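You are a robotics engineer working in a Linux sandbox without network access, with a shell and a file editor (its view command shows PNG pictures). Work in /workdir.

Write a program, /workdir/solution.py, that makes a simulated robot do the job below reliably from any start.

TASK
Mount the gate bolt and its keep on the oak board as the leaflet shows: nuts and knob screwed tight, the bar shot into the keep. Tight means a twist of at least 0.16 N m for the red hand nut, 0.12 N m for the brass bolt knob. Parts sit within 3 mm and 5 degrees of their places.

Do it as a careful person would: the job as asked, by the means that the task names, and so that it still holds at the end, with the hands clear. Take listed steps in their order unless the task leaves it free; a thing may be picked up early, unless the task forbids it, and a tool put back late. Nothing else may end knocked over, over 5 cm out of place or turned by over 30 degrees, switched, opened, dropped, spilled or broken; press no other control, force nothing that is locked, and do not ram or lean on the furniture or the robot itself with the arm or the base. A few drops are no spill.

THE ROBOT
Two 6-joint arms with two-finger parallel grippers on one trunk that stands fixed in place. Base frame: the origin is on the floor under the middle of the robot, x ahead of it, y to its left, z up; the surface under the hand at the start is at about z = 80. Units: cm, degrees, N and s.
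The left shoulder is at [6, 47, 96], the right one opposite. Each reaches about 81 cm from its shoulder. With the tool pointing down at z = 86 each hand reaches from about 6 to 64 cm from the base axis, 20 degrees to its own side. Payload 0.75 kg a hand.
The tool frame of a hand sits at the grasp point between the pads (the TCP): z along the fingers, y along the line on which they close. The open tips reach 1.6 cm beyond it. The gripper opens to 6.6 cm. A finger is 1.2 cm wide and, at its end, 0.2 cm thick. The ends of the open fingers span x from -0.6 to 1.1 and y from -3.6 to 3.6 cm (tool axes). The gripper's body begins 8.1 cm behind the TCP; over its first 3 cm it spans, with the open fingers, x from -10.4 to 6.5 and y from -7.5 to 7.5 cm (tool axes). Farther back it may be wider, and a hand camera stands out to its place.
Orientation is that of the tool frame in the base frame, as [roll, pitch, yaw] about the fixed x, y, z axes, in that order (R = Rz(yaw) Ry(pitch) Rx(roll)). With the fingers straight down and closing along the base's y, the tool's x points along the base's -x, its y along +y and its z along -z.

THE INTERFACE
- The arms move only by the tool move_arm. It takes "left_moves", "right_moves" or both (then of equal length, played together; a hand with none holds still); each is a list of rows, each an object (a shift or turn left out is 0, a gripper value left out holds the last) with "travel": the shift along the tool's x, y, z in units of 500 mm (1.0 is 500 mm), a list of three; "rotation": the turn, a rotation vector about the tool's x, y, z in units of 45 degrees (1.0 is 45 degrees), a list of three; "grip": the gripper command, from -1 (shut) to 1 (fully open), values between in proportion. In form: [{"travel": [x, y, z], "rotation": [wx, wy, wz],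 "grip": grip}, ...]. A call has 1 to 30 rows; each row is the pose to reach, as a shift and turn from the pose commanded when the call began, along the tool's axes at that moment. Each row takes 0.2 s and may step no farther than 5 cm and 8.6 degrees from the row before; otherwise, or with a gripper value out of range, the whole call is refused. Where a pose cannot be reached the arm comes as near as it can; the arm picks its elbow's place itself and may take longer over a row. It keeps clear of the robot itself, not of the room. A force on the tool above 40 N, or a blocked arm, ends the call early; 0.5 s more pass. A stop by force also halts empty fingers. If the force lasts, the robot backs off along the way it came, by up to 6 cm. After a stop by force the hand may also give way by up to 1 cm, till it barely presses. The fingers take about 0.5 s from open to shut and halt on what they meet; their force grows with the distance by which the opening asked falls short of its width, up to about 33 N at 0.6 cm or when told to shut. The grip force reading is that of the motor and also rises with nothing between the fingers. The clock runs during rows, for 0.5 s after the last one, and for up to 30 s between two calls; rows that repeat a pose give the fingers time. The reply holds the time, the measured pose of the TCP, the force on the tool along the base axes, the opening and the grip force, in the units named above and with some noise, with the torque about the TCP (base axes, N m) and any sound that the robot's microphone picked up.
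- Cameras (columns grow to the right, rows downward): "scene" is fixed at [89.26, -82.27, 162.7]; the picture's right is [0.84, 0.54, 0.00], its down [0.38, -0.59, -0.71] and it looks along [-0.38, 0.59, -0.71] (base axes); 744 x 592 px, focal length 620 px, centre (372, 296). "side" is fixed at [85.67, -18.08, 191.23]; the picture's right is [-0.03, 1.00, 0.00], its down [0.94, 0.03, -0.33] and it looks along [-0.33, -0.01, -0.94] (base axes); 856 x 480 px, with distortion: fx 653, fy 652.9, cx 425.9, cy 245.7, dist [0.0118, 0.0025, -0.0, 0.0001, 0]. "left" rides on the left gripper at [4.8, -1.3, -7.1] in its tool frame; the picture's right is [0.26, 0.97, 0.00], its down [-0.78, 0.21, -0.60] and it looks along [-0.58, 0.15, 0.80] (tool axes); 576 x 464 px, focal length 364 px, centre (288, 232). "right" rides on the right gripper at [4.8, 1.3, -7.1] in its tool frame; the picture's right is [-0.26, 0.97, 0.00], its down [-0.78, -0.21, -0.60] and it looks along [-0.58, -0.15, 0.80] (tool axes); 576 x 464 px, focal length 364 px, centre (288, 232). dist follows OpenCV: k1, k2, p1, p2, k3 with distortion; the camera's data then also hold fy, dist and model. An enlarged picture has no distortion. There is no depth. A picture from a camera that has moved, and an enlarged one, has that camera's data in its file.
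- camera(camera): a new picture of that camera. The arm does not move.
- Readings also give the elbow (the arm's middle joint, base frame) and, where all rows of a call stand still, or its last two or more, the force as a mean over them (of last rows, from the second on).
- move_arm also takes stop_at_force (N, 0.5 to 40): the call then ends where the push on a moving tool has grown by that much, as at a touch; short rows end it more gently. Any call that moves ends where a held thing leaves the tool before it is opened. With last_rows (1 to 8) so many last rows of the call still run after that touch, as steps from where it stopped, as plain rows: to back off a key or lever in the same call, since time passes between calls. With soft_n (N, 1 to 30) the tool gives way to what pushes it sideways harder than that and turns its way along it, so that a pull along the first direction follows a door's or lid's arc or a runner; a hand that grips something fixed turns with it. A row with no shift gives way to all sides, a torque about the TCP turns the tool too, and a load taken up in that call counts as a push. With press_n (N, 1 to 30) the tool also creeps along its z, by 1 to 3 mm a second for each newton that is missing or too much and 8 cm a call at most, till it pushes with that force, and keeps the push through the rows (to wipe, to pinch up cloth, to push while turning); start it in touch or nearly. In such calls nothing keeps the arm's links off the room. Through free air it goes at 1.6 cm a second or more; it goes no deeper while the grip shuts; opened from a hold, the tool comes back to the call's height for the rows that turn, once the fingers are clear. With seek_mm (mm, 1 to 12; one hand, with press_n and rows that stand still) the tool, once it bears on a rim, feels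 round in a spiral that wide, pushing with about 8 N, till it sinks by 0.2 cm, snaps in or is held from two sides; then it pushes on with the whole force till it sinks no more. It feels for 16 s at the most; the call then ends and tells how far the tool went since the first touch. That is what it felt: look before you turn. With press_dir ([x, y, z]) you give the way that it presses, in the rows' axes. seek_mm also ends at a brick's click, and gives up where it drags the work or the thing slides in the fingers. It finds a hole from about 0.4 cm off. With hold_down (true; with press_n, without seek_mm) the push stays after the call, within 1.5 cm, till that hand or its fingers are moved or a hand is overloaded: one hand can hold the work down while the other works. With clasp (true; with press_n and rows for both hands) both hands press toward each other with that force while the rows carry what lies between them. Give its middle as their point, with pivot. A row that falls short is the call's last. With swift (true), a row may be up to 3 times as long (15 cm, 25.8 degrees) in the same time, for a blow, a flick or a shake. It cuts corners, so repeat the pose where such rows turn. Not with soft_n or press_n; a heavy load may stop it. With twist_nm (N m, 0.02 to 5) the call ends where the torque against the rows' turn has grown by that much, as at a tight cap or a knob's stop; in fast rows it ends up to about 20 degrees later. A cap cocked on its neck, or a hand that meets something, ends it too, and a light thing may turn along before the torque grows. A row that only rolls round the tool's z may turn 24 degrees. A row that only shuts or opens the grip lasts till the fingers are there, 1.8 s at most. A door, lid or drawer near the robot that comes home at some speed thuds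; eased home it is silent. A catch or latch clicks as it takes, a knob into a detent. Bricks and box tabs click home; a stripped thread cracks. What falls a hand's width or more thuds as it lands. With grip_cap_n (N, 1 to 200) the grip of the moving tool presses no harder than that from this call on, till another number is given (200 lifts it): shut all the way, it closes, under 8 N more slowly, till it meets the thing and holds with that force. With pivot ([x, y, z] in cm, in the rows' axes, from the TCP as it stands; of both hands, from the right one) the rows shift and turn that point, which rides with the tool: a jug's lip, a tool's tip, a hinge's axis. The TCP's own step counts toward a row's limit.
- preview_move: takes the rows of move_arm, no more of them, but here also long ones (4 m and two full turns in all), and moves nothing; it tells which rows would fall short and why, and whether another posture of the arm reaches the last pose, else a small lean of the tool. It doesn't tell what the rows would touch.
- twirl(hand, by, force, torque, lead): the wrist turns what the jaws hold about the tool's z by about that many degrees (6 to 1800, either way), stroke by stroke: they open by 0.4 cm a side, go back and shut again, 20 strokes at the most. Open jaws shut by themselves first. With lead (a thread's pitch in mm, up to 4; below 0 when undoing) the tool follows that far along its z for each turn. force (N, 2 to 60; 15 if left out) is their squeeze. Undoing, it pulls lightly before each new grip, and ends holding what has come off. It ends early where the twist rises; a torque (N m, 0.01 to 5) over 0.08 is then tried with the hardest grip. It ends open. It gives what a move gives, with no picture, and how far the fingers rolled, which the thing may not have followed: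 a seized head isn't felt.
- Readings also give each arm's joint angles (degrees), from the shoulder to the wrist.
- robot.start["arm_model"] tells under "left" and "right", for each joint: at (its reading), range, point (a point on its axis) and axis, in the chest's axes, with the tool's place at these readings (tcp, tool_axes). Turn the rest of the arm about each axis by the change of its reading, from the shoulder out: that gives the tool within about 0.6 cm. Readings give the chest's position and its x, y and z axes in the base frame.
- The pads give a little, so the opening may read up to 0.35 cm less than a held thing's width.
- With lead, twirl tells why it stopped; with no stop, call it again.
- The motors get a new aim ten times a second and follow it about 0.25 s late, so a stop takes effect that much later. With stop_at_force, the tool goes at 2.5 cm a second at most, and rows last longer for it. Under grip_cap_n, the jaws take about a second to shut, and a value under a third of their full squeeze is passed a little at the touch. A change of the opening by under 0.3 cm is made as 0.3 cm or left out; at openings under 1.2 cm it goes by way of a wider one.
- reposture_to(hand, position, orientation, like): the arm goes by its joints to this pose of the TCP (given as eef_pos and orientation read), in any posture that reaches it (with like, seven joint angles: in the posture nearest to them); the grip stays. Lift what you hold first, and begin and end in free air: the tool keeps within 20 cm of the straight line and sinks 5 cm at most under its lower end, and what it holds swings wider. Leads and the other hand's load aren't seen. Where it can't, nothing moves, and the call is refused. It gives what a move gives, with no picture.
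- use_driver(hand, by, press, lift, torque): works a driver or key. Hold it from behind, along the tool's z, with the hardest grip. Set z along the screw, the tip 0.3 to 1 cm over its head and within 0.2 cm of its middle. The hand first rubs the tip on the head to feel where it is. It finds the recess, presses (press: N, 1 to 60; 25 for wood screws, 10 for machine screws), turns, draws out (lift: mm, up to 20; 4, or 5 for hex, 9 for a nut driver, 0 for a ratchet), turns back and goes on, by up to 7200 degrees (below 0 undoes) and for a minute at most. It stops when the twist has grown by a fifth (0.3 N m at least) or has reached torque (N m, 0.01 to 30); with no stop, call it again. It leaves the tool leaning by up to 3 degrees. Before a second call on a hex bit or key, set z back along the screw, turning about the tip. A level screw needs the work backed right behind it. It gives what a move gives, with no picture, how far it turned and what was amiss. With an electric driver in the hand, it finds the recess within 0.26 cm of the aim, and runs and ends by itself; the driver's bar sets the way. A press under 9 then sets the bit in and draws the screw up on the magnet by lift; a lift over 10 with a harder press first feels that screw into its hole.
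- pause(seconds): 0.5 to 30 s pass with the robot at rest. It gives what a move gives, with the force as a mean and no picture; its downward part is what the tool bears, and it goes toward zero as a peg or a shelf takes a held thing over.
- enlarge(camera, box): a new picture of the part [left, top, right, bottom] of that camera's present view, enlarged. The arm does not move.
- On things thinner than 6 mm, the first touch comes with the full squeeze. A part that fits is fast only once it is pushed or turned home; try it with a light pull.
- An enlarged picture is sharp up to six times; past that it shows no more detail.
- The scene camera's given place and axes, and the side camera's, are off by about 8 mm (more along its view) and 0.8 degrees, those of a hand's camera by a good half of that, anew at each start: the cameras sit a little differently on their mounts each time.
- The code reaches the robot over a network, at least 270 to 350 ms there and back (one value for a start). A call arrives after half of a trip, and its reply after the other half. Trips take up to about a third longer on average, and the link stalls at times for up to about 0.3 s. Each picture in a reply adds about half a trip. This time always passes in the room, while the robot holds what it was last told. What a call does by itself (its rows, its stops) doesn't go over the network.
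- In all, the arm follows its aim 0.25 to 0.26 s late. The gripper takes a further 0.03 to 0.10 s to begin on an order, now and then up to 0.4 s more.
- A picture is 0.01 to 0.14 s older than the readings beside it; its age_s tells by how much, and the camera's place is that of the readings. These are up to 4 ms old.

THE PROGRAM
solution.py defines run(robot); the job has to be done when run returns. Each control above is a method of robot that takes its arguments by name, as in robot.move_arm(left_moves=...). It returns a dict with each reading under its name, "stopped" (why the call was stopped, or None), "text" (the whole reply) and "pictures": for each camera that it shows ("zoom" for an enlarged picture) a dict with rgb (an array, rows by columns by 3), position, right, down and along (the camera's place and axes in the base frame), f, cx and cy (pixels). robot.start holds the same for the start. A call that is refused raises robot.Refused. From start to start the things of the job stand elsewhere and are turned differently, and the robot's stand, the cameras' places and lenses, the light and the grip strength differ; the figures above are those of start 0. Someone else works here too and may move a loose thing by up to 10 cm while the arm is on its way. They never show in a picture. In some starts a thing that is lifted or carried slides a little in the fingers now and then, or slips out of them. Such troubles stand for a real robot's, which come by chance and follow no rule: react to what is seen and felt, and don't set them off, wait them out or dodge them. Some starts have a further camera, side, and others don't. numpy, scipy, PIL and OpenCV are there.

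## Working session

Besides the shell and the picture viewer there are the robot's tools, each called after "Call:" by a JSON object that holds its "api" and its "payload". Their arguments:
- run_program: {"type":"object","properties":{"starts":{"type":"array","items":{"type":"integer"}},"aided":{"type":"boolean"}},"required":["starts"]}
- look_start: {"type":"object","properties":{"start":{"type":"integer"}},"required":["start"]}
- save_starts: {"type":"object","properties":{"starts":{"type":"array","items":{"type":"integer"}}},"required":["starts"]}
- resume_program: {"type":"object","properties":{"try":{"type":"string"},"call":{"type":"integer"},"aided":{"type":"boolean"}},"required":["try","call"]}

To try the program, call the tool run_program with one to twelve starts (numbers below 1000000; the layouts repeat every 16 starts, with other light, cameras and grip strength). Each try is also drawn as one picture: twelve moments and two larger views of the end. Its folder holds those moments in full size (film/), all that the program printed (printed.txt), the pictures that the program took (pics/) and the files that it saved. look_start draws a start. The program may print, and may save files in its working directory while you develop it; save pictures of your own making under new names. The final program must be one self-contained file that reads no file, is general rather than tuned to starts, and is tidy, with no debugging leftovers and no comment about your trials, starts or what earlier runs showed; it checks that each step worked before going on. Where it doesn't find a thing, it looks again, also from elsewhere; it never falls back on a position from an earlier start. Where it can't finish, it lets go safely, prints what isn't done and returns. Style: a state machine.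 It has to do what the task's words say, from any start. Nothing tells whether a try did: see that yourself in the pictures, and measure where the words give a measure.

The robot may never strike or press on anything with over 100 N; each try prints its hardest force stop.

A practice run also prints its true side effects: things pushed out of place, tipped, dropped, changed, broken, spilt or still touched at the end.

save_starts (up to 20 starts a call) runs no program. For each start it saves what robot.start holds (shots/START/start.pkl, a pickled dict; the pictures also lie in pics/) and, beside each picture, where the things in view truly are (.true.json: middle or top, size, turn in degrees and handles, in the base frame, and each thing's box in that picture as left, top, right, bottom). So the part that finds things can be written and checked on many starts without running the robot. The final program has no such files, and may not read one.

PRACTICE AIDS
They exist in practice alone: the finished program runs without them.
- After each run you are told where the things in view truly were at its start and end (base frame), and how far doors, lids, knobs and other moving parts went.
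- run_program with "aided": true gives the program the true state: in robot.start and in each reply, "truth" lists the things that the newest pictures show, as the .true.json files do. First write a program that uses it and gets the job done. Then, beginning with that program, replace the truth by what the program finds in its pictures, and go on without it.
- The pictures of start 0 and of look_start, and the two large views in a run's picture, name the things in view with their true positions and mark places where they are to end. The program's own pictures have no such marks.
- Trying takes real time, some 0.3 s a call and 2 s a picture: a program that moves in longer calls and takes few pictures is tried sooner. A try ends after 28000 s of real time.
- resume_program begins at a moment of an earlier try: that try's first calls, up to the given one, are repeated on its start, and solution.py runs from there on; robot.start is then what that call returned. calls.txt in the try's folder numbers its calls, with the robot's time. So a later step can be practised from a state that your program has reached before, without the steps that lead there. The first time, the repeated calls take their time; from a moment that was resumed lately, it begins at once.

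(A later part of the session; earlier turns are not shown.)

```bash
cd /workdir; cat dev/src/80_job.py
```

```text
# ---------------------------------------------------------------- the job

class State(Enum):
    CALIBRATE = auto()
    SURVEY = auto()
    REVIEW = auto()
    PLAN = auto()
    HAUL = auto()
    PICK = auto()
    RELAY = auto()
    HAND_OVER = auto()
    SEAT = auto()
    CHECK = auto()
    SCREW = auto()
    TIGHTEN = auto()
    INSERT = auto()
    SHOOT = auto()
    LOOSEN = auto()
    INSPECT = auto()
    SLIDE = auto()
    RECOVER = auto()
    GIVE_UP = auto()
    DONE = auto()


def around(xy, radius, heights):
    return np.array([[xy[0] + x, xy[1] + y, z] for x in (-radius, radius) for y in (-radius, radius) for z in heights])


GUIDE_MARKS = np.vstack([around((REAR_GUIDE + 0.5, 0), 1.0, (SHEET, GUIDE_TOP)), around((REAR_GUIDE + 1, 0), 3, [0])])


class Job:
    """Each state is a method of the same name that returns the next state."""

    SETBACKS = 7  # allowed for each step
    RUNNING_GRIP = 22.0

    def __init__(self, robot):
        self.bench = Bench()
        self.hands = Hands(robot, self.bench)
        self.state, self.todo, self.step = State.CALIBRATE, list(STEPS), STEPS[0]
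        self.arm = self.choice = None
        self.doubted = None  # the present part at a pose on the oak board where it may have been left
        self.surveys = self.setbacks = self.plans = self.strokes = self.hauls = self.jams = self.inspections = 0

    @property
    def troubles(self):
        return Setback, self.hands.robot.Refused, np.linalg.LinAlgError

    def advance(self):
        try:
            self.state = getattr(self, self.state.name.lower())()
        except self.troubles as setback:
            print(f"{self.step.name}, {self.state.name.lower()}: {setback}")
            self.setbacks += 1
            self.state = State.RECOVER if self.setbacks <= self.SETBACKS else State.GIVE_UP

    def planner(self, step=None):
        return Planner(self.bench, self.hands.arms, step or self.step)

    def finish_step(self):
        print(f"{self.step.name}: done")
        self.todo.remove(self.step)
        self.setbacks = self.plans = self.strokes = self.hauls = self.jams = 0
        self.doubted = None
        return State.PLAN

    def doubt(self, why):
        """The present part no longer counts as mounted, until a look from elsewhere shows that it is."""
        self.doubted = self.bench.mounted.pop(self.step.name)
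        raise Setback(f"the {self.step.kind.name} {why}")

    def marks(self):
        """Points on the oak board that show where the present part has to go."""
        kind, place = self.step.kind, self.step.place
        if kind is BAR:
            return GUIDE_MARKS
        if kind is KNOB:
            return around(self.bench.mounted["bar"].T[:2, 3], 0.6, [BAR_Z + 0.65])
        studs = {PLATE: STUDS[:2], KEEP: [STUDS[2], (KEEP_X, 2)], NUT: [place[:2, 3]]}[kind]
        return np.vstack([around(xy, 0.35, (SHEET, STUD_TOP)) for xy in studs])

    def calibrate(self):
        return self.survey(calibrate=True)

    def survey(self, calibrate=False):
        calibrate = calibrate or any(arm.mount is arm.given_mount for arm in self.hands.arms)
        self.surveys += 1
        views, matches = self.hands.look_round(self.surveys - 1, calibrate)
        if matches < 40 and not self.bench.oak:
            raise Setback("too little of the table is seen to check the arms against")
        missed = self.bench.survey(views, [step.kind for step in self.todo if step.name not in self.bench.mounted])
        if OAK in missed:
            raise Setback("the oak board is not found")
        return State.REVIEW if self.doubted and self.step.name not in self.bench.mounted else State.PLAN

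    def review(self):
        """Looks closely whether the present part is on the oak board after all."""
        step, bench, part = self.step, self.bench, self.doubted
        self.hands.hover(self.arm, part.corners, 90 * (self.setbacks % 3 - 1))
        if not self.is_in_place(part):
            return State.PLAN
        bench.mounted[step.name], self.doubted = part, None
        bench.loose = [thing for thing in bench.loose if thing.kind is not step.kind
                       or thing.kind is NUT and np.linalg.norm(thing.middle - bench.on_oak(step.name).middle) > 2]
        return self.finish_step() if step.kind in (PLATE, KEEP) else State.PLAN

    def plan(self):
        self.step, self.plans = (self.todo or STEPS[-1:])[0], self.plans + 1
        if self.plans > 14:
            self.plans = 0
            raise Setback("no headway")
        self.choice = self.hauls < 2 and PLATE.name in self.bench.mounted and self.better_berth()
        if self.choice:
            return State.HAUL
        if not self.todo:
            return State.INSPECT
        if self.step.name in self.bench.mounted:
            return State.SHOOT if self.step.kind is BAR else State.SCREW
        things = [thing for thing in self.bench.loose if thing.kind is self.step.kind]
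        self.choice = self.planner().fetch(things)
        if not self.choice:
            raise Setback(f"the {self.step.kind.name} is {'out of reach' if things else 'not found'}")
        self.arm = self.choice.arm
        return State.PICK

    def better_berth(self):
        """How to haul the oak board to a much better place, or None. Screwing makes it creep from its first place,
        and even there it may stand too far off, or too near the leaflet, for a hand to screw."""
        bench, was = self.bench, self.bench.oak.T

        def cost(T):
            bench.oak.T = T
            try:
                return bench.misplacement() + (self.planner().screwing() if self.todo else 0)
            finally:
                bench.oak.T = was

        limit = cost(was) - (2.4 if self.todo else 3.4)
        ways = [0 * X] + [way * rot(yaw * Z)[0] for way in (1.5, 2.5) for yaw in range(0, 360, 45)]
        berths = [shift(way) @ flat(bench.home, was) for way in ways if np.linalg.norm(way) < limit]
        picks = (self.planner(STEPS[0]).hauling(T) for T in sorted(berths, key=cost) if cost(T) < limit)
        return next(filter(None, picks), None)

    def haul(self):
        """Draws the oak board to the chosen place by the plate's rear guide."""
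        oak, hands, pick = self.bench.oak, self.hands, self.choice
        arm, hold = pick.arm, STEPS[0].place @ pick.T
        self.hauls += 1
        hands.park(hands.other(arm))
        arm.jaws(arm.WIDEST)
        hands.travel(arm, oak.T @ hold @ shift(0, 0, -4))
        hands.sight_oak(arm, GUIDE_MARKS)
        arm.jaws(pick.grip.opening)
        hands.close_in(arm, oak.T @ hold, pick.grip)
        hold, way = inv(oak.T) @ arm.T, (pick.spot - oak.T)[:3, 3] * [1, 1, 0]
        arm.slide_to(arm.within_reach(flat(pick.spot, oak.T) @ hold), 0.3, learn=False)
        arm.slide_to(shift(-0.15 * unit(way)) @ arm.T, 0.3, learn=False)  # so that the arm does not spring on
        oak.T = flat(arm.T @ inv(hold), oak.T)
        hands.let_go(arm)
        arm.jaws(arm.WIDEST)
        hands.sight_oak(arm, GUIDE_MARKS)
        return State.PLAN

    def pick(self):
        arm, pick, thing, kind = self.arm, self.choice, self.choice.thing, self.step.kind
        self.hands.park(self.hands.other(arm))
        self.hands.travel(arm, thing.T @ pick.T @ shift(0, 0, -HOVER))
        view, planned = arm.look(thing.corners, 2.5), thing.T @ pick.T
        ground = shift(*thing.middle[:2], max(TABLE, thing.corners[:, 2].min() - 0.4))
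        T, share = recognise(kind, [thing.T] + [ground @ rest for rest in kind.rests if kind is NUT], view)
        if share < 0.85 * kind.sure:
            self.bench.refuted.append(thing)
            raise Setback(f"the {kind.name} is not where it was")
        thing.T = self.bench.rested(kind, alike(kind, T, thing.T), view)
        if kind is BAR and hole_depth(thing.T, [view]) < UNSEEN:
            thing.T = hole_up(thing.T, [view])
        change = difference(thing.T @ pick.T @ shift(PAD), planned @ shift(PAD))
        if np.linalg.norm(change[:3]) > 1.2 or np.linalg.norm(change[3:]) > 7:
            return State.PLAN
        arm.jaws(pick.grip.opening)
        self.hands.grasp(arm, thing, pick, view, lying=True)
        self.bench.loose.remove(thing)
        arm.slide_to(shift(0, 0, HOVER / 2) @ arm.T, 0.8)
        self.hands.sight_held(arm)
        self.doubted = None
        if pick.spot is not None:
            return State.RELAY
        return State.HAND_OVER if pick.grip.use == GIVE else State.INSERT if kind is BAR else State.SEAT

    def relay(self):
        self.hands.set_down(self.arm, self.choice.spot)
        return State.PLAN

    def offer(self, giver, taker):
        """Holds the part out to the other hand, which looks at it; returns it, the way to take it and the picture."""
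        kind = self.step.kind
        _, meeting = self.planner().meeting(giver, inv(giver.held.T), giver.grip.opening)
        if not meeting:
            raise Setback("the hands cannot meet")
        place, take = meeting
        self.hands.park(taker)
        self.hands.travel(giver, place @ inv(giver.held.T))
        self.hands.sight_held(giver)
        thing = Thing(kind, giver.load)
        self.hands.travel(taker, thing.T @ take.T @ shift(0, 0, -HOVER))
        view = taker.look(thing.corners, 2.0)
        T, share = recognise(as_offered(kind), [thing.T], view)
        if share < 0.7 * kind.sure:
            raise Setback(f"the {kind.name} is not seen in the other hand")
        thing.T = alike(kind, T, thing.T)
        return thing, take, view

    def hand_over(self):
        giver, taker, kind = self.arm, self.hands.other(self.arm), self.step.kind
        faces = [giver.held.T @ turn(roll * X) for roll in ((0, 180, 90, -90) if kind is BAR else (0,))]
        for giver.held.T in [T for T in faces if kind is not BAR or T[2, 2] > -0.5]:
            thing, take, view = self.offer(giver, taker)
            if kind is not BAR or hole_depth(thing.T, [view]) >= UNSEEN:
                break
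        else:
            raise Setback("the bar's hole is not seen")
        taker.jaws(take.grip.opening)
        self.hands.grasp(taker, thing, take, view, lying=False)
        self.hands.let_go(giver, 1.8, HOVER)
        self.hands.park(giver)
        self.hands.sight_held(taker)
        self.arm = taker
        return State.INSERT if kind is BAR else State.SEAT

    def place_of(self, step):
        """Where a part belongs on the oak board, as the parts under it really lie."""
        return shift(*self.bench.mounted["bar"].T[:2, 3], step.place[2, 3]) if step.kind is KNOB else step.place

    def arc(self, arm, grip=None):
        first, last = self.planner().arc(arm, grip or SCREWING[self.step.kind])
        if first - last < 30:
            raise Setback("there is no room to turn the hand")
        return first, last

    def first_stroke(self, arm):
        """The spin at which the held part meets its place, and by how much it is then screwed."""
        G = inv(arm.held.T)
        if not self.step.thread:
            return self.planner().mounting(arm, G, arm.grip.opening)[1], 0
        if angle(G[:3, 2], -Z) > 22:
            raise Setback(f"the {self.step.kind.name} has tipped in the fingers")
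        first, last = self.arc(arm, replace(arm.grip, T=G))
        stroke = min(first - last - 8, 360 if angle(G[:3, 2], -Z) < 4 else 110)
        return turn((first + last + stroke) / 2 * Z), stroke

    def seat(self):
        arm, step, bench, hands = self.arm, self.step, self.bench, self.hands
        depth = step.entry - step.thread if step.thread else 0.5
        for aside in (0 * X, 0 * X, 0.15 * X, -0.15 * X, 0.15 * Y, -0.15 * Y):
            spin, stroke = self.first_stroke(arm)
            T = bench.oak.T @ self.place_of(step) @ spin @ inv(arm.held.T)
            hands.travel(arm, hands.vantage(arm, T, apply(bench.oak.T, self.marks())))
            views = hands.sight_oak(arm, self.marks())
            if step.kind is KNOB:
                bench.refit("bar", views, (0.3, 0.05, 0.01, 0.01, 0.01, 0.2), CLOSE_SPANS[1:])
            hands.sight_marks(views, self.marks())
            arm.slide_to(bench.oak.T @ self.place_of(step) @ shift(0, 0, step.entry + 0.8) @ spin @ inv(arm.held.T))
            hands.sight_held(arm)
            hands.sight_marks(hands.glance(arm, self.marks()), self.marks())
            goal = bench.oak.T @ self.place_of(step) @ shift(aside) @ spin
            self.doubted = Thing(step.kind, self.place_of(step) @ shift(0, 0, max(0, step.thread - PITCH)))
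            past = hands.lower(arm, goal, step.entry, depth)
            if self.start_thread(goal, past - depth, stroke) if stroke else past > 0.2 and hands.is_down(arm, goal):
                break
            arm.slide_to(shift(0, 0, goal[2, 3] + step.entry + 1 - arm.load[2, 3]) @ arm.T, 0.5, learn=False)
        else:
            raise Setback(f"the {step.kind.name} does not go on")
        if step.thread:
            bench.mounted[step.name], self.doubted, arm.held = self.doubted, None, None
            if angle(arm.T[:3, 2], -Z) > 4:
                hands.let_go(arm)
            return State.SCREW
        hands.let_go(arm, 1.0)
        return State.CHECK

    def start_thread(self, goal, deeper, stroke):
        """Turns the held part if it stands where its thread begins, or that much deeper; true if the thread took."""
        arm, T = self.arm, self.arm.load
        if not -0.3 < deeper < 0.4 or np.linalg.norm((T - goal)[:2, 3]) > 0.4 or angle(T[:3, 2], Z) > 9:
            return False
        self.hands.wind(arm, pose(swing(T[:3, 2], Z) @ T[:3, :3], T[:3, 3]), stroke, 2.5)
        return self.hands.is_fast(arm, self.marks())

    def is_in_place(self, part):
        """Whether the hand's camera shows the present part as it is meant to be on the oak board."""
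        step, bench, kind = self.step, self.bench, self.step.kind
        found = bench.mounted[step.name] = Thing(kind, part.T)
        sigma = (0.1, 0.1, 0.3, 0.5, 0.5, 0.01) if step.thread else (0.3, 0.3, 0.5, 3, 3, 2)
        try:
            views = self.hands.sight_oak(self.arm, part.corners, step.name)
            self.hands.sight_marks(views, self.marks(), step.name)
            share = bench.refit(step.name, views, sigma, CLOSE_SPANS)
        finally:
            del bench.mounted[step.name]
        if kind not in (PLATE, KEEP):
            part.T = found.T if share > 0.5 else part.T
            return share > 0.5
        off = difference(found.T, part.T)
        return share > 0.42 and np.linalg.norm(off[:3]) < 0.45 and np.linalg.norm(off[3:]) < 5

    def check(self):
        """Looks whether the plate or the keep lies flat on its studs."""
        part = Thing(self.step.kind, self.step.place)
        if not self.is_in_place(part):
            raise Setback(f"the {part.kind.name} does not seem to lie in its place")
        self.bench.mounted[self.step.name] = part
        return self.finish_step()

    def regrip(self, spin, force):
        """Takes hold of the part that is being screwed, at that spin of the hand; returns the part's pose."""
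< truncated 65 characters >.bench, self.hands, SCREWING[self.step.kind]
        part = bench.mounted[step.name]

        def place():
            return bench.oak.T @ shift(part.T[:3, 3]) @ turn(spin * Z)

        far = np.linalg.norm(arm.miss(place() @ grip.T, PAD)[:3]) > 1.5
        arm.held = None
        arm.jaws(grip.opening)
        arm.realign()
        if far:
            hands.travel(arm, place() @ grip.T @ shift(0, 0, -3))
        else:
            arm.roll(arm.joints_for(place() @ grip.T)[5] - arm.q[5])
        views = hands.sight_oak(arm, part.corners, step.name)
        if bench.refit(step.name, views, (0.1, 0.1, 0.3, 0.5, 0.5, 0.01), CLOSE_SPANS[1:]) < 0.8 * step.kind.sure:
            self.doubt("is not seen on its thread")
        if step.kind is KNOB:
            bench.mounted["bar"].T = shift(part.T[0, 3], 0, BAR_Z)
        if not far and np.linalg.norm(arm.miss(place() @ grip.T, PAD)[:2]) > 1.0:
            hands.back_off(arm, 4.0)
            return self.regrip(spin, force)
        try:
            hands.close_in(arm, place() @ grip.T, grip, force)
        except Setback:
            self.doubt("is not felt on its thread")
        return place()

    def choose_screwing_arm(self):
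        """Goes on with the hand that still holds the part, or else with the one that can turn it farthest."""
        if self.arm.opening:
            arcs = [(self.planner().arc(arm, SCREWING[self.step.kind]), arm) for arm in self.hands.arms]
            self.arm = max(arcs, key=lambda found: found[0][0] - found[0][1] + 60 * (found[1] is self.arm))[1]
            self.hands.park(self.hands.other(self.arm))

    def screw(self):
        step = self.step
        self.choose_screwing_arm()
        first, last = self.arc(self.arm)
        T = self.regrip(first, self.RUNNING_GRIP)
        self.strokes += (first - last) / 360
        if self.strokes > step.thread / PITCH + 5:
            self.strokes = 0
            raise Setback(f"the {step.kind.name} does not get tight")
        tight = self.hands.wind(self.arm, T, first - last - 5, 1.5)
        part = self.bench.mounted[step.name]
        part.T = shift(0, 0, 0 if tight else -PITCH * (first - last) / 360) @ part.T
        if not tight:
            return State.SCREW
        self.hands.let_go(self.arm)
        return State.TIGHTEN

    def tighten(self):
        step, arm = self.step, self.arm
        first, last = self.arc(arm)
        T, turned = self.regrip(first, 200), 0
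        while arm.twist < step.torque:
            turned += 2.5 if arm.twist > 0.06 else 5
            if turned > min(45, first - last):
                return State.SCREW
            arm.follow([arm.joints_for(T @ shift(0, 0, -0.1) @ turn(-turned * Z) @ SCREWING[step.kind].T)], False, 4.0)
        height = self.bench.mounted[step.name].T[2, 3] - step.place[2, 3]
        self.hands.let_go(arm)
        if height > 0.75 * step.thread and self.setbacks < 3:
            raise Setback(f"the {step.kind.name} is tight but stands {height:.1f} cm too high")
        self.bench.mounted[step.name].T = self.place_of(step)
        return self.finish_step()

    def channel(self, x):
        """The bar's pose in the guides with its middle at x on the oak board. Once through the rear guide its
        nose is kept down on the plate, where it cannot miss the next one's height."""
        through = ramp(x, GATES[0] + 2, GATES[1] - 2)
        nose = self.bench.on_oak("bolt plate").T @ shift(x + 8.5 - PLATE_X, 0, BAR_Z + 0.08 * (1 - through))
        return nose @ turn(0.8 * through * Y) @ shift(-8.5, 0, 0)

    def bar_x(self, arm):
        return (inv(self.bench.oak.T) @ arm.load)[0, 3]

    def feed(self, arm, gate):
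        """Takes the held bar's nose into a guide; if it pushes the board along instead, it is aimed otherwise."""
        nose = apply(arm.held.T, 8.5 * X)
        first = gate == GATES[0]
        aims = [shift(aside) for aside in (0 * Y, 0 * Y, 0.25 * Z, 0.25 * Y, -0.25 * Y, -0.25 * Z)] if first else [
            turn(tilt) for tilt in (0 * Y, 0.8 * Y, 0.5 * Y + 1.6 * Z, 0.5 * Y - 1.6 * Z)]
        for aim in aims:
            arm.slide_to(self.channel(gate - 0.6) @ aim @ inv(arm.held.T), 0.5, learn=first)
            self.hands.watch_bar(arm)
            T, along = self.channel(gate - 0.3) @ aim @ inv(arm.held.T), self.bench.oak.T[:3, 0]
            arm.settle(T, nose, along, 0.06 if first else 0.12, 0.25)
            T = shift(1.4 * along) @ T
            arm.slide_to(T, 0.2, learn=False)
            short = arm.miss(T, PAD)[:3] @ along
            if short > 0.2:
                arm.slide_to(shift(min(short, 0.8) * along) @ T, 0.2, learn=False)
            self.hands.watch_bar(arm)
            if self.bar_x(arm) > gate + 0.7:
                return
        arm.slide_to(self.channel(gate - 1.5) @ inv(arm.held.T), 0.5)
        raise Setback("the bar does not go into the guide")

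    def glide(self, arm, end):
        """Slides the held bar along its guides; false if it takes the board with it instead."""
        for x in np.linspace(self.bar_x(arm), end, 2 + int(max(0, end - self.bar_x(arm)) / 2.5))[1:]:
            arm.slide_to(self.channel(x) @ inv(arm.held.T), 0.4, learn=False)
            self.hands.watch_bar(arm)
            if self.bar_x(arm) < x - 1:
                return False
        return True

    def push(self, arm):
        """Slides the held bar on as far as the hand can go with it."""
        self.hands.choose_watcher(arm)
        end = self.planner().farthest(arm, inv(arm.held.T), arm.grip.width, self.bar_x(arm))
        for gate in GATES[GATES + 0.7 > self.bar_x(arm)]:
            if end < gate + 1.1:
                end = min(end, gate - 0.5)
                break
            if self.bar_x(arm) < gate - 3.5 and not self.glide(arm, gate - 2.5):
                return
            self.feed(arm, gate)
        self.glide(arm, end)

    def insert(self):
        arm, bench, hands = self.arm, self.bench, self.hands
        arm.held.T = alike(BAR, arm.held.T, inv(arm.grip.T))
        T = self.channel(BAR_BALANCED - 1) @ inv(arm.held.T)
        hands.travel(arm, hands.vantage(arm, T, apply(bench.oak.T, self.marks()), (4.5, 6)))
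        hands.sight_oak(arm, self.marks())
        arm.slide_to(arm.within_reach(shift(0, 0, 3.5) @ self.channel(BAR_START - 0.8) @ inv(arm.held.T)))
        hands.sight_held(arm)
        arm.slide_to(self.channel(BAR_START - 0.8) @ inv(arm.held.T), 0.8)
        hands.sight_held(arm)
        try:
            self.push(arm)
            if self.bar_x(arm) < BAR_HELD:
                raise Setback("the hand cannot take the bar far enough")
        except Setback:
            self.withdraw(arm)
            raise
        bench.mounted["bar"] = Thing(BAR, bar_at_rest(self.bar_x(arm)))
        hands.let_go(arm)
        return State.SHOOT

    def withdraw(self, arm):
        """Draws the bar back out of the guide. Unless it is seen to come out, it counts as being in there."""
        bench, x = self.bench, self.bar_x(arm)
        bench.mounted["bar"] = Thing(BAR, bar_at_rest(x))
        if arm.width > 0.5:
            arm.slide_to(shift(min(0, BAR_START - 1 - x) * bench.oak.T[:3, 0]) @ arm.T, 0.4)
            self.hands.sight_oak(arm, self.marks(), "bar")
        if self.bar_x(arm) < GATES[0]:
            del bench.mounted["bar"]

    def refit_bar(self, views):
        """Measures where the bar lies in the guides; returns how far along the oak board its middle is."""
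        bar, sigma = self.bench.mounted["bar"], (0.5, 0.1, 0.1, 0.1, 2, 1)
        if bar.T[0, 3] > GATES[1] + 0.7:
            bar.T, sigma = shift(bar.T[0, 3], 0, BAR_Z), (0.5, 0.05, 0.01, 0.01, 0.01, 0.3)
        if self.bench.refit("bar", views, sigma, (0.8,) + CLOSE_SPANS) < 0.8 * BAR.sure:
            self.doubt("is not seen in the guides")
        return bar.T[0, 3]

    def sight_bar(self, arm):
        points = apply(self.bench.mounted["bar"].T, [[-8.5, 0, 0], [1, 0, 0]])
        return self.refit_bar(self.hands.sight_oak(arm, points, "bar"))

    def shoot(self):
        bench, hands, bar = self.bench, self.hands, self.bench.mounted["bar"]
        self.strokes += 1
        if self.strokes > 7:
            self.strokes = 0
            raise Setback("the bar does not go home")
        x = bar.T[0, 3]
        pick = self.planner().pushing(BAR_ENDS, x) if x < GATES[2] - 1.7 else None
        pick = pick or self.planner().pushing(BAR_NUDGES, x)
        if not pick:
            raise Setback("the bar's end is out of reach")
        arm, grip = pick.arm, pick.grip
        self.arm = arm
        hands.park(hands.other(arm))
        arm.jaws(arm.WIDEST)
        hands.travel(arm, bench.on_oak("bar").T @ grip.T @ shift(0, 0, -3.5))
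        x = self.sight_bar(arm)
        if x < BAR_X - 0.5:
            T = bench.on_oak("bar").T
            arm.jaws(grip.opening)
            if grip.width:
                hands.close_in(arm, T @ grip.T, grip)
                T = flat(T, bench.oak.T @ shift(0, 0, BAR_Z)) if bar.T[0, 3] > REAR_GUIDE else T
                arm.held, arm.grip = Thing(BAR, gripped(BAR, inv(arm.T) @ T)), grip
                self.push(arm)
                bar.T = bar_at_rest(self.bar_x(arm))
                hands.let_go(arm)
            else:
                P = placed(grip.T, hand_balls(0.0, arm.sign, FINE))
                slack = -8.5 - P[np.abs(P[:, 2]) < 0.55, 0].max()
                arm.slide_to(T @ shift(slack - 0.5, 0, 0) @ grip.T, 0.8)
                arm.settle(T @ shift(slack - 0.4, 0, 0) @ grip.T, PAD, T[:3, 0], 0.08)
                way = min(BAR_X + 0.1, max(bar.T[0, 3], GATES[2]) + 1.8) - bar.T[0, 3]
                arm.slide_to(T @ shift(slack + way, 0, 0) @ grip.T, 0.25)
                bar.T = shift((inv(bench.oak.T) @ arm.T @ inv(grip.T))[0, 3] - slack, 0, BAR_Z)
                arm.slide_to(shift(-0.5 * T[:3, 0]) @ arm.T)
                arm.jaws(arm.WIDEST)
                hands.back_off(arm, 3.5)
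            self.sight_bar(arm)
        if bar.T[0, 3] > BAR_X - 0.55:
            return self.finish_step()
        jammed = GATES[2] - 0.4 < bar.T[0, 3] < x + 0.25
        self.jams += int(jammed)
        return State.GIVE_UP if self.jams > 10 else State.LOOSEN if jammed and self.jams > 1 else State.SHOOT

    def loosen(self):
        """Slackens the next nut, the keep's first, so that the bar can draw the keep and the plate into line.
        It is tightened again once the bar is home."""
        self.step, self.strokes = NUT_STEPS[(1 - self.jams) % 3], 0
        if self.step not in self.todo:
            self.todo.insert(1, self.step)
        self.choose_screwing_arm()
        arm, (first, last) = self.arm, self.arc(self.arm)
        T = self.regrip(last + 5, 200)
        for turned in np.arange(5, min(60, first - last), 5):
            arm.follow([arm.joints_for(T @ shift(0, 0, -0.1) @ turn(turned * Z) @ SCREWING[NUT].T)], False, 4.0)
            if arm.twist < (-0.5 if turned < 35 else -0.17):
                raise Setback("the nut does not come loose")
        self.hands.let_go(arm)
        return State.PLAN

    def inspect(self):
        """Looks the finished work over, and goes back to what is not in its place."""
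        arm, bench, hands = self.arm, self.bench, self.hands
        self.inspections += 1
        points = np.vstack([thing.corners for thing in bench.mounted.values()])
        hands.hover(arm, points)
        views = hands.sight_oak(arm, points, "bar")
        hands.sight_marks(views, points, "bar")
        for step in (step for step in STEPS if step.kind is not BAR):
            if bench.refit(step.name, views, (0.2, 0.1, 0.03, 0.3, 0.3, 0.5), CLOSE_SPANS) < 0.8 * step.kind.sure:
                print(f"{step.name}: not plainly seen in the last look")
        off = bench.mounted["knob"].T[0, 3] - BAR_X
        bench.mounted["bar"].T = shift(BAR_X + off, 0, BAR_Z)
        if abs(off) > 0.1 and self.inspections < 5:
            return State.SLIDE
        if abs(off) > 0.3:
            print(f"not done: the bar is {abs(off):.1f} cm from its place")
        for arm in hands.arms:
            hands.park(arm)
        return State.DONE

    def slide(self):
        """Moves the bar to its place by its knob."""
        arm, bench = self.arm, self.bench
        off = bench.mounted["bar"].T[0, 3] - BAR_X
        self.regrip(np.mean(self.arc(arm)), self.RUNNING_GRIP)
        goal = shift(-off * bench.oak.T[:3, 0]) @ arm.T
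        arm.slide_to(goal, 0.2, learn=False)
        arm.settle(goal, PAD, within=0.06)
        for name in ("bar", "knob"):
            bench.mounted[name].T = shift(-off, 0, 0) @ bench.mounted[name].T
        self.hands.let_go(arm)
        return State.INSPECT

    def carries(self, arm):
        """Whether the hand holds a part that is surely free of the oak board."""
        if not arm.held or arm.width < 0.5 or self.step.name in self.bench.mounted:
            return False
        threading = self.step.thread and self.doubted
        return not threading or np.linalg.norm((self.bench.oak.T @ self.doubted.T - arm.load)[:3, 3]) > 0.45

    def free_hands(self):
        """Gets both hands clear of the work, and sets down what they hold."""
        for arm in self.hands.arms:
            if not self.carries(arm):
                self.hands.let_go(arm, 1.0 * (arm.opening < 0.1), 4.0 * (arm.T[2, 3] < TABLE + 20))
        for arm in self.hands.arms:
            if arm.held:
                self.hands.park(self.hands.other(arm))
                arm.slide_to(shift(0, 0, 2) @ arm.T)
                self.hands.set_down(arm, self.spare_spot(arm))
                self.doubted = None

    def spare_spot(self, arm):
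        """Where the held part can be laid down: as it lay before, or else with the hand pointing down."""
        taken, grip = self.choice.thing, replace(arm.grip, T=inv(arm.held.T))
        hand = taken.T @ self.choice.T
        if grip.use == MOUNT:  # the knob cannot stand on its tip
            hand = shift(taken.middle) @ DOWN @ turn(-40 * (taken.kind is KNOB) * Y)
        thing = Thing(taken.kind, hand @ arm.held.T)
        thing.T = shift(0, 0, taken.corners[:, 2].min() - thing.corners[:, 2].min()) @ thing.T
        pick = self.planner().relay(thing, [Pick(arm, thing, np.eye(4), grip)], self.hands.room(arm), False)[1]
        return pick.spot if pick else thing.T

    def recover(self):
        self.free_hands()
        self.todo[:0] = [step for step in STEPS if step not in self.todo and step.name not in self.bench.mounted]
        return State.SURVEY

    def give_up(self):
        try:
            self.free_hands()
            for arm in self.hands.arms:
                self.hands.park(arm)
        except self.troubles as setback:
            print(f"could not clear the hands: {setback}")
        print("not done:", ", ".join(step.name for step in self.todo) or "the last look over the work")
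        return State.DONE


def run(robot):
    job = Job(robot)
    while job.state is not State.DONE:
        job.advance()
```

```bash
cd /workdir; cat dev/src/60_plan.py
```

```text
# ---------------------------------------------------------------- grips, and the leaflet's steps

MOUNT, GIVE, CARRY = "mount", "give", "carry"


@dataclass(eq=False)
class Grip:
    T: np.ndarray  # the tool's pose in the part's frame
    width: float
    opening: float
    use: str  # to mount the part, to give it to the other hand, or only to carry it elsewhere
    cost: float


def grips(use, tips, approach, closing, width, opening, cost=0.0, leans=(0, 10, 20, 28, 36), slant=0):
    """Grips with the fingertips at a point, leaning either way about the line on which they close.
    With a slant they meet the part's faces askew, and tip it as they shut."""
    R = np.stack([np.cross(closing, approach), closing, approach], 1)
    return [Grip(pose(R, tips) @ shift(0, 0, -0.3 * np.sin(np.radians(abs(lean))) - width * abs(slant) / 120)
                 @ turn(askew * X) @ turn(lean * Y) @ shift(-PAD), width, opening, use, cost + (lean / 20) ** 2)
            for lean in sorted({sign * lean for lean in leans for sign in (-1, 1)}) for askew in {-slant, slant}]


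FAR = 0, 10, 20, 28, 36, 45
REAR_GRIPS = grips(MOUNT, (-4.7, 0, 0.6), -Z, Y, 1.94, 3.6, 0.3)
GRIPS = {
    PLATE: REAR_GRIPS + grips(MOUNT, (0, 0, -0.1), -Z, Y, 5.8, 6.6, 1.2, (0, 10, 20))
    + [grip for x in (-1.5, 1.5) for grip in grips(GIVE, (x, 0, 0.7), Z, Y, 5.8, 6.6, 0, FAR)]
    + [grip for x in (-4.7, 4.7) for use, slant in ((GIVE, 0), (CARRY, 12))
       for grip in grips(use, (x, 0, 0.6), -Z, Y, 1.94, 3.8, 0.4 + slant / 6, FAR, slant)]
    + [grip for x in (-5, 5) for grip in grips(CARRY, (x, 0, 1.0), -Z, X, 2.0, 3.8, 6, FAR[2:], 8)],
    KEEP: grips(MOUNT, (0, 0, 1.1), -Z, Y, 1.94, 3.8) + grips(CARRY, (0, 0, 0.8), -Z, Y, 1.94, 3.8, 1.5, FAR, 12)
    + grips(CARRY, (0, 0, -0.05), -Z, X, 3.0, 4.6, 2.0) + grips(CARRY, (0, 0, 1.0), -Z, X, 2.0, 3.8, 6, FAR[2:], 8)
    + grips(MOUNT, (0, 0, -0.2), -Z, Y, 5.8, 6.6, 12, (0, 10, 20))
    + grips(GIVE, (0, 0, 0.8), Z, X, 3.0, 4.8, 0, FAR) + grips(GIVE, (0, 0, 0.8), Z, Y, 5.8, 6.6, 2, FAR)
    + [grip for closing in (Z, -Z) for grip in grips(GIVE, (0.4, 0, 1.0), X, closing, 2.0, 3.8, 0, FAR)]
    + [grip for side in (-1, 1) for grip in grips(GIVE, (0.4, 0, 1.3), rot(15 * Y)[:, 0], side * Y, 1.94, 3.6, 1, (0, 10))],
    NUT: grips(MOUNT, (0, 0, 2.1), -Z, Y, 2.38, 4.0, leans=(0,))
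    + grips(CARRY, (0, 0, 1.9), -Z, Y, 2.38, 4.0, 0.3, FAR[1:])
    + grips(GIVE, (0.4, 0, 0.7), X, Y, 1.3, 3.0, 0, FAR) + grips(GIVE, (0, 0, 1.0), Z, Y, 1.3, 3.0, 0, FAR),
    KNOB: grips(MOUNT, (0, 0, 3.45), -Z, Y, 2.5, 4.1, leans=(7,))[:1]  # leaning so that the camera sees the shank
    + grips(GIVE, (0.4, 0, 1.7), X, Y, 1.1, 3.0, 0, FAR) + grips(GIVE, (0, 0, 2.0), Z, Y, 1.1, 3.0, 1.0),
    BAR: grips(MOUNT, (-1.2, 0, -0.3), -Z, Y, 1.3, 3.2)
    + [grip for x in (-2.2, 2.2) for approach, closing in ((Y, Z), (-Y, Z), (Z, Y))
       for grip in grips(GIVE, x * X + 0.35 * approach, approach, closing, 1.3, 3.2, leans=(0, 14, 28))]
    + [grip for x in (-4, 0, 4) for approach, closing in ((Y, Z), (-Y, Z), (Z, Y), (-Z, Y))
       for opening, cost, leans, slant in ((3.4, 2 + abs(x) / 2, (0, 20, 34), 12), (2.3, 12, (0, 44), 19))
       for grip in grips(CARRY, x * X + 0.35 * approach, approach, closing, 1.3, opening, cost, leans, slant)],
}
SCREWING = {NUT: GRIPS[NUT][0], KNOB: grips(MOUNT, (0, 0, 3.45), -Z, Y, 2.5, 4.1, leans=(0,))[0]}
BAR_ENDS = grips(CARRY, (-7.6, 0, -0.25), -Z, Y, 1.3, 3.2, leans=(0, 10, 20, 28))
BAR_NUDGES = grips(CARRY, (-9.7, 0, -0.3), -Z, Y, 0.0, 0.0, leans=(0, 10, 20, 28))
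ROUND = NUT, KNOB


def as_offered(kind):
    """A round part that is seen end on shows little of its tilt, which the hand that offers it knows better."""
    return replace(kind, sigma=(1, 1, 1, 0.4, 0.4, 0.01)) if kind in ROUND else kind


def spins(kind):
    """The turns that leave a part looking the same."""
    return [turn(a * Z) for a in range(0, 360, 20)] if kind in ROUND else ABOUT


def levelled(kind, T):
    """A round part's pose, put quite upright if it nearly is, or else with its y level."""
    axis = T[:3, 2]
    if kind not in ROUND:
        return T
    if abs(axis[2]) > 0.97:
        about = shift(0, 0, 2.3)
        return pose(swing(axis, Z * np.sign(axis[2])) @ T[:3, :3], apply(T, about[:3, 3])) @ inv(about)
    y = unit(np.cross(Z, axis))
    T = pose(np.stack([np.cross(y, axis), y, axis], 1), T[:3, 3])
    return shift(0, 0, max(0.0, TABLE - 0.3 - corners(kind.boxes, T)[:, 2].min())) @ T


def alike(kind, T, known):
    """Of the poses in which a part looks as it does at T, the one nearest to a known pose."""
    if kind in ROUND:
        return pose(swing(known[:3, 2], T[:3, 2]) @ known[:3, :3], T[:3, 3])
    return max((T @ spin for spin in ABOUT), key=lambda A: A[:3, 0] @ known[:3, 0])


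def gripped(kind, T):
    """A part's pose in the tool's frame once the fingers have squared and centred it."""
    if kind in ROUND:
        R = swing(T[:3, 2], unit(T[:3, 2] * [1, 0, 1]))
    else:
        axis = max(T[:3, :3].T, key=lambda a: abs(a[1]))
        R = swing(axis, Y * np.sign(axis[1]))
    T = shift(PAD) @ pose(R) @ shift(-PAD) @ T
    return shift(0, -Thing(kind, T).middle[1], 0) @ T


@dataclass(eq=False)
class Step:
    name: str
    kind: Kind
    place: np.ndarray  # on the oak board
    entry: float = 0.0  # how high over its place the part first meets the studs, or the hole
    thread: float = 0.0  # how much of that is screwed
    torque: float = 0.0

    @property
    def way(self):
        """The poses on the oak board through which the hand takes the part without letting go."""
        if self.kind is BAR:
            return [shift(x, 0, BAR_Z) for x in (BAR_START, BAR_BALANCED)]
        return [self.place @ shift(0, 0, self.thread)]


BAR_X, BAR_Z, BAR_START, BAR_BALANCED, REAR_GUIDE, PITCH = 0.0, 0.95, -17.25, -9.45, PLATE_X - 6, 0.1
GATES = np.array([REAR_GUIDE, PLATE_X + 4, KEEP_X - 1]) - 8.5  # where the bar's middle is as its nose meets a guide
BAR_HELD = GATES[0] + 2.1  # from here on the rear guide holds the bar by itself
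NUT_STEPS = [Step(f"nut {i + 1}", NUT, shift(*xy, SHEET), 0.9, 0.7, 0.28) for i, xy in enumerate(STUDS)]
STEPS = [Step("bolt plate", PLATE, shift(PLATE_X, 0, 0), STUD_TOP), Step("keep", KEEP, shift(KEEP_X, 0, 0), STUD_TOP),
         *NUT_STEPS, Step("bar", BAR, shift(BAR_X, 0, BAR_Z)),
         Step("knob", KNOB, shift(BAR_X, 0, BAR_Z - 0.05), 0.72, 0.62, 0.22)]


def bar_at_rest(x):
    """The bar's pose in the guides with its middle at x. While that is behind the plate, its tail hangs down."""
    edge = PLATE_X - 6.5
    return shift(edge, 0, BAR_Z) @ turn(-3.3 * (x < edge) * Y) @ shift(x - edge, 0, 0)


# ---------------------------------------------------------------- planning

HOVER = 6.0
FINE = tuple(np.r_[0:3:0.2, 3:6:0.6])


class Room:
    """The table, the robot's stand, boxes on the table and, as balls, the other arm."""

    def __init__(self, boxes, balls=None):
        boxes = [box((-200, -200, 0), (200, 200, TABLE)), box((-50, -60, 0), (18.8, 60, 83.5)), *boxes]
        self.inverse = np.array([inv(middle)[:3] for middle, _ in boxes])
        self.half, self.balls = np.array([half for _, half in boxes]), balls

    def gaps(self, balls):
        d = np.abs(self.inverse @ np.c_[balls[:, :3], np.ones(len(balls))].T) - self.half[..., None]
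        d = np.linalg.norm(np.maximum(d, 0), axis=1) + np.minimum(d.max(1), 0)
        gaps = d.min(0) - balls[:, 3]
        return gaps if self.balls is None else np.minimum(gaps, apart(balls, self.balls))


def leeway(gaps, balls, T):
    """The least share of the gap that a hand at T should keep; the fingertips may all but touch."""
    back = (apply(T, PAD) - balls[:, :3]) @ T[:3, 2]
    slack = np.maximum(0.5 - 0.2 * back, 0)
    return ((gaps + slack) / (np.clip(0.2 + 0.16 * back, 0.2, 2.5) + slack)).min()


def crowding(share):
    return 12 * max(0.0, 1 - share) ** 2 if share > 0.1 else np.inf


def stretch(arm, T):
    """What it costs in reach to have the tool at a pose, or at each of many."""
    wrist = T[..., :3, :3] @ arm.chain.wrist + T[..., :3, 3]
    spare = arm.chain.length - np.linalg.norm(wrist - arm.chain.shoulder, axis=-1)
    return np.where(spare > 0.7, (np.maximum(8 - spare, 0) / 3) ** 2, np.inf)


def strain(arm, T, opening, room, back=HOVER):
    """What it costs to work with the tool at a pose, coming from behind it and going off upwards."""
    cost = stretch(arm, T)
    joints = [arm.chain.solve(A, margin) if np.isfinite(cost) else None
              for A, margin in ((T, 7), (T @ shift(0, 0, -back), 3), (shift(0, 0, back / 2) @ T, 3))]
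    if any(q is None for q in joints) or np.ptp(joints, axis=0).max() > 45:
        return np.inf
    balls = [arm.bulk(q, opening) for q in joints[:2]]
    share = min(leeway(room.gaps(b), b, T) for b in balls)
    return cost + crowding(share) + (joints[0][5] / 170) ** 4 + 3 * (1 - ramp(joints[0][4], 20, 45))


def cheapest(bounds, exact, limit=150):
    """The least of exact(i), a cost with what goes with it; bounds[i] is known not to exceed that cost."""
    best = np.inf, None
    for i in np.argsort(bounds)[:limit]:
        if bounds[i] >= best[0] - 0.05:
            break
        best = min(best, exact(i), key=lambda found: found[0])
    return best


def from_over(T):
    """Whether a tool pose suits a thing that lies on the table."""
    return T[2, 2] < -0.62 and abs(T[2, 1]) < 0.36


@dataclass(eq=False)
class Pick:
    arm: Arm
    thing: Thing
    spin: np.ndarray
    grip: Grip
    cost: float = 0.0
    spot: np.ndarray = None  # where the part is to be set down again, if it can't go on in this grip

    @property
    def T(self):
        return self.spin @ self.grip.T


class Planner:
    """Chooses how the part for one step gets into a hand that can mount it."""

    RELAY, HANDOVER = 4.0, 8.0

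    def __init__(self, bench, arms, step):
        self.bench, self.arms, self.step, self.kind = bench, arms, step, step.kind
        self.room = Room(bench.boxes(step.name))
        self.onward = functools.cache(self.onward)

    def mounting(self, arm, G, opening):
        """The cost of mounting a part that is held with the tool at G in its frame, and the part's spin."""
        costs = [np.mean([strain(arm, self.bench.oak.T @ T @ spin @ G, opening, self.room, 4.0) for T in self.step.way])
                 for spin in spins(self.kind)[:1 if self.kind is BAR else None]]
        lean = angle(G[:3, 2], -Z) / (20 if self.kind is BAR else 13)
        return 1.5 * min(costs) + lean ** 2, spins(self.kind)[np.argmin(costs)]

    def farthest(self, arm, G, opening, x):
        """How far on the oak board a hand at G in the bar's frame can take the bar's middle from x."""
        for x in np.arange(x, BAR_X + 0.2, 0.1):
            T = self.bench.oak.T @ shift(x + 0.1, 0, BAR_Z) @ G
            q, balls = arm.chain.solve(T), placed(T, hand_balls(opening, arm.sign, FINE))
            if q is None or self.room.gaps(balls[balls[:, 2] > T[2, 3] - 0.8]).min() < 0.2:
                break
        return min(x, BAR_X)

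    def pushing(self, options, x):
        """The best of these grips, and the arm for it, to move the bar on from x."""
        def cost(arm, grip):
            end = self.farthest(arm, grip.T, grip.width, x)
            way = [self.bench.oak.T @ shift(at, 0, BAR_Z) @ grip.T for at in (x, max(x, end - 0.6))]
            useless = np.inf if end < min(x + 1, BAR_X) else 0
            return useless + grip.cost + BAR_X - end + sum(strain(arm, T, grip.opening, self.room, 4.0) for T in way)

        picks = [Pick(arm, None, np.eye(4), grip, cost(arm, grip)) for arm in self.arms for grip in options]
        return min((pick for pick in picks if np.isfinite(pick.cost)), key=lambda pick: pick.cost, default=None)

    def arc(self, arm, grip):
        """The longest run of spins, in degrees from first to last, through which a hand can screw the part."""
        def roll(spin):
            T = self.bench.oak.T @ self.step.place @ turn(spin * Z) @ grip.T
            q = arm.chain.solve(T, 7)
            balls = None if q is None else arm.bulk(q, grip.opening)
            return q[5] if q is not None and leeway(self.room.gaps(balls), balls, T) > 0.35 else np.nan

        rolls = [roll(-5 * i) for i in range(72)]
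        goes_on = np.diff(rolls + rolls) > 0
        runs = [list(run) for free, run in itertools.groupby(range(len(goes_on)), goes_on.__getitem__) if free]
        run = max(runs, key=len, default=[0])
        return -5 * run[0], -5 * (run[-1] + 1)

    def screwing(self):
        """What it costs if a hand can hardly reach the part's thread, or has little room to turn there."""
        grip = SCREWING.get(self.kind)
        return min(8 * ramp(self.mounting(arm, grip.T, grip.opening)[0], 4, 9)
                   + 8 * ramp(np.subtract(*self.arc(arm, grip)), 200, 30) for arm in self.arms) if grip else 0.0

    def hauling(self, goal):
        """The best hold on the mounted plate for drawing the oak board to a pose, or None."""
        picks = [Pick(arm, None, np.eye(4), grip, grip.cost + stretch(arm, goal @ self.step.place @ grip.T), goal)
                 for arm in self.arms for grip in REAR_GRIPS]
        return self.best_of(picks, self.bench.oak.T @ self.step.place, self.room)[1]

    def meeting(self, giver, G, opening):
        """The cost of handing a part over, with the part's pose for that and the taker's spin and grip."""
        taker, = (arm for arm in self.arms if arm is not giver)
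        giving, takes = placed(G, hand_balls(opening, giver.sign, FINE)), []
        for spin, grip in itertools.product(spins(self.kind), GRIPS[self.kind]):
            if grip.use == MOUNT:
                balls = placed(spin @ grip.T, hand_balls(grip.opening, taker.sign, FINE))
                cost = crowding(leeway(apart(balls, giving) - 0.5, balls, spin @ grip.T))
                if self.kind is BAR and apply(G, PAD)[0] * apply(spin @ grip.T, PAD)[0] > 0:
                    cost += 25  # on the same half of the bar the fingers would be in each other's way
                if np.isfinite(cost):
                    takes.append(Pick(taker, None, spin, grip, cost + grip.cost + self.onward(taker, grip)))
        if not takes:
            return np.inf, None
        x = max(self.bench.front + 8, 34)
        hands = np.array([shift(x, y, TABLE + 11) @ turn(bearing * Z) @ turn(-giver.sign * lean * X)
                          @ pointing_down((0, 0, 0), roll) for y in (-4, 4) for bearing in (-25, 0, 25)
                          for lean in (25, 35, 45, 55, 65, 75) for roll in range(0, 360, 15)])
        parts = hands @ inv(G)
        taking = parts[:, None] @ np.array([take.T for take in takes])
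        extra = 3 * (1 + hands[:, None, 2, 2]) ** 2 + 3 * (1 + taking[..., 2, 2]) ** 2 + [t.cost for t in takes]

        def exact(index):
            i, j = np.unravel_index(index, extra.shape)
            cost = strain(giver, hands[i], opening, self.room)
            cost += strain(taker, taking[i, j], takes[j].grip.opening, self.room) if np.isfinite(cost) else 0
            return cost + extra[i, j], (parts[i], takes[j])

        return cheapest((extra + stretch(giver, hands)[:, None] + stretch(taker, taking)).ravel(), exact)

    def onward(self, arm, grip):
        """The cost of all that follows once that arm has the part in that grip."""
        if grip.use == MOUNT:
            return self.mounting(arm, grip.T, grip.opening)[0]
        return self.HANDOVER + self.meeting(arm, grip.T, grip.opening)[0] if grip.use == GIVE else np.inf

    def picks(self, thing):
        """All ways of taking a part as it lies, wherever that may be."""
        lying = self.kind in ROUND and abs(thing.T[2, 2]) < 0.97
        turns = [(turn(a * Z), abs(a) / 10) for a in (0, -18, 18)] if lying else [(T, 0) for T in spins(self.kind)]
        return [Pick(arm, thing, spin, grip, grip.cost + cost) for spin, cost in turns for grip in GRIPS[self.kind]
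                if from_over(thing.T @ spin @ grip.T) for arm in self.arms]

    def best_of(self, picks, T, room):
        """The cheapest of these picks on a part at the pose T."""
        def exact(i):
            return picks[i].cost + strain(picks[i].arm, T @ picks[i].T, picks[i].grip.opening, room), picks[i]

        return cheapest([pick.cost + stretch(pick.arm, T @ pick.T) for pick in picks], exact, 40)

    def spots(self, thing):
        """Poses in which a part can be set down much as it lies, each with a cost for uneven ground."""
        T, bench = thing.T, self.bench
        up = max((sign * axis for axis in T[:3, :3].T for sign in (-1, 1)), key=lambda axis: axis[2])
        R = T[:3, :3] if self.kind in ROUND else swing(up, Z) @ T[:3, :3]
        P = corners(self.kind.boxes, pose(R))
        rest = pose(R, -np.r_[(P.min(0) + P.max(0))[:2] / 2, P[:, 2].min()])
        ground, poses, costs = bench.ground(thing), [], []
        firm = np.minimum(ground, 0.9)  # the stands on the parts board are too small to bear anything steadily
        for yaw in range(0, 360, 20):
            outline = footprint(self.kind.boxes, turn(yaw * Z) @ rest, 2) > 0.1
            wider = cv2.dilate(outline.astype("u1"), np.ones((3, 3)))
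            high, low = cv2.dilate(ground, wider), cv2.erode(firm, wider)
            if self.kind in (PLATE, BAR):
                xy = (np.indices(outline.shape).T - len(outline) // 2) @ (rot(yaw * Z) @ R)[:2, :2]
                quarters = [outline & (a * xy[..., 0] > 1.5) & (b * xy[..., 1] > (1.5 if self.kind is PLATE else -9))
                            for a in (-1, 1) for b in (-1, 1)]
                low = np.min([cv2.dilate(firm, quarter.astype("u1")) for quarter in quarters], 0)
            free = (high < 4) & (high - low < (1.0 if self.kind in (PLATE, BAR) else 0.1))
            free[1::2] = free[:, 1::2] = False
            places = np.tile(turn(yaw * Z) @ rest, (free.sum(), 1, 1))
            places[:, :3, 3] += bench.grid[free] + high[free, None] * Z
            poses.append(places)
            costs.append(4 * (high - low)[free] + 2 * ramp(bench.front - bench.grid[free, 0], -10, -3))
        return np.concatenate(poses), np.concatenate(costs), Thing(self.kind, rest)

    def relay(self, thing, firsts, room, onward=True):
        """The cheapest of these picks together with a spot for the part, from which it can go on if that is asked."""
        poses, costs, resting = self.spots(thing)
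        costs = costs + 0.02 * np.linalg.norm(poses[:, :3, 3] - thing.T[:3, 3], axis=1)
        legs = [firsts, self.with_onward(self.picks(resting))] if onward else [firsts]
        bounds = costs + sum(np.min([p.cost + stretch(p.arm, poses @ p.T) for p in picks] or np.inf, 0)
                             for picks in legs)

        def exact(i):
            found = [self.best_of(picks, poses[i], room) for picks in legs]
            return costs[i] + sum(cost for cost, _ in found), found[0][1] and replace(found[0][1], spot=poses[i])

        return cheapest(bounds, exact)

    def with_onward(self, picks):
        picks = [replace(pick, cost=pick.cost + self.onward(pick.arm, pick.grip)) for pick in picks]
        return [pick for pick in picks if np.isfinite(pick.cost)]

    def fetch(self, things):
        """The best pick among these parts, or None."""
        best, options = (np.inf, None), []
        for thing in things:
            room = Room(self.bench.boxes(thing))
            picks = [replace(p, cost=p.cost + strain(p.arm, thing.T @ p.T, p.grip.opening, room))
                     for p in self.picks(thing)]
            picks = sorted((pick for pick in picks if np.isfinite(pick.cost)), key=lambda pick: pick.cost)
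            best = min([best] + [(pick.cost, pick) for pick in self.with_onward(picks)], key=lambda f: f[0])
            options += [(thing, picks[:30], room)] if picks else []
        for thing, picks, room in options:
            if picks[0].cost + self.RELAY < best[0]:
                cost, pick = self.relay(thing, picks, room)
                best = min(best, (cost + self.RELAY, pick), key=lambda f: f[0])
        return best[1] and replace(best[1], cost=best[0])
```

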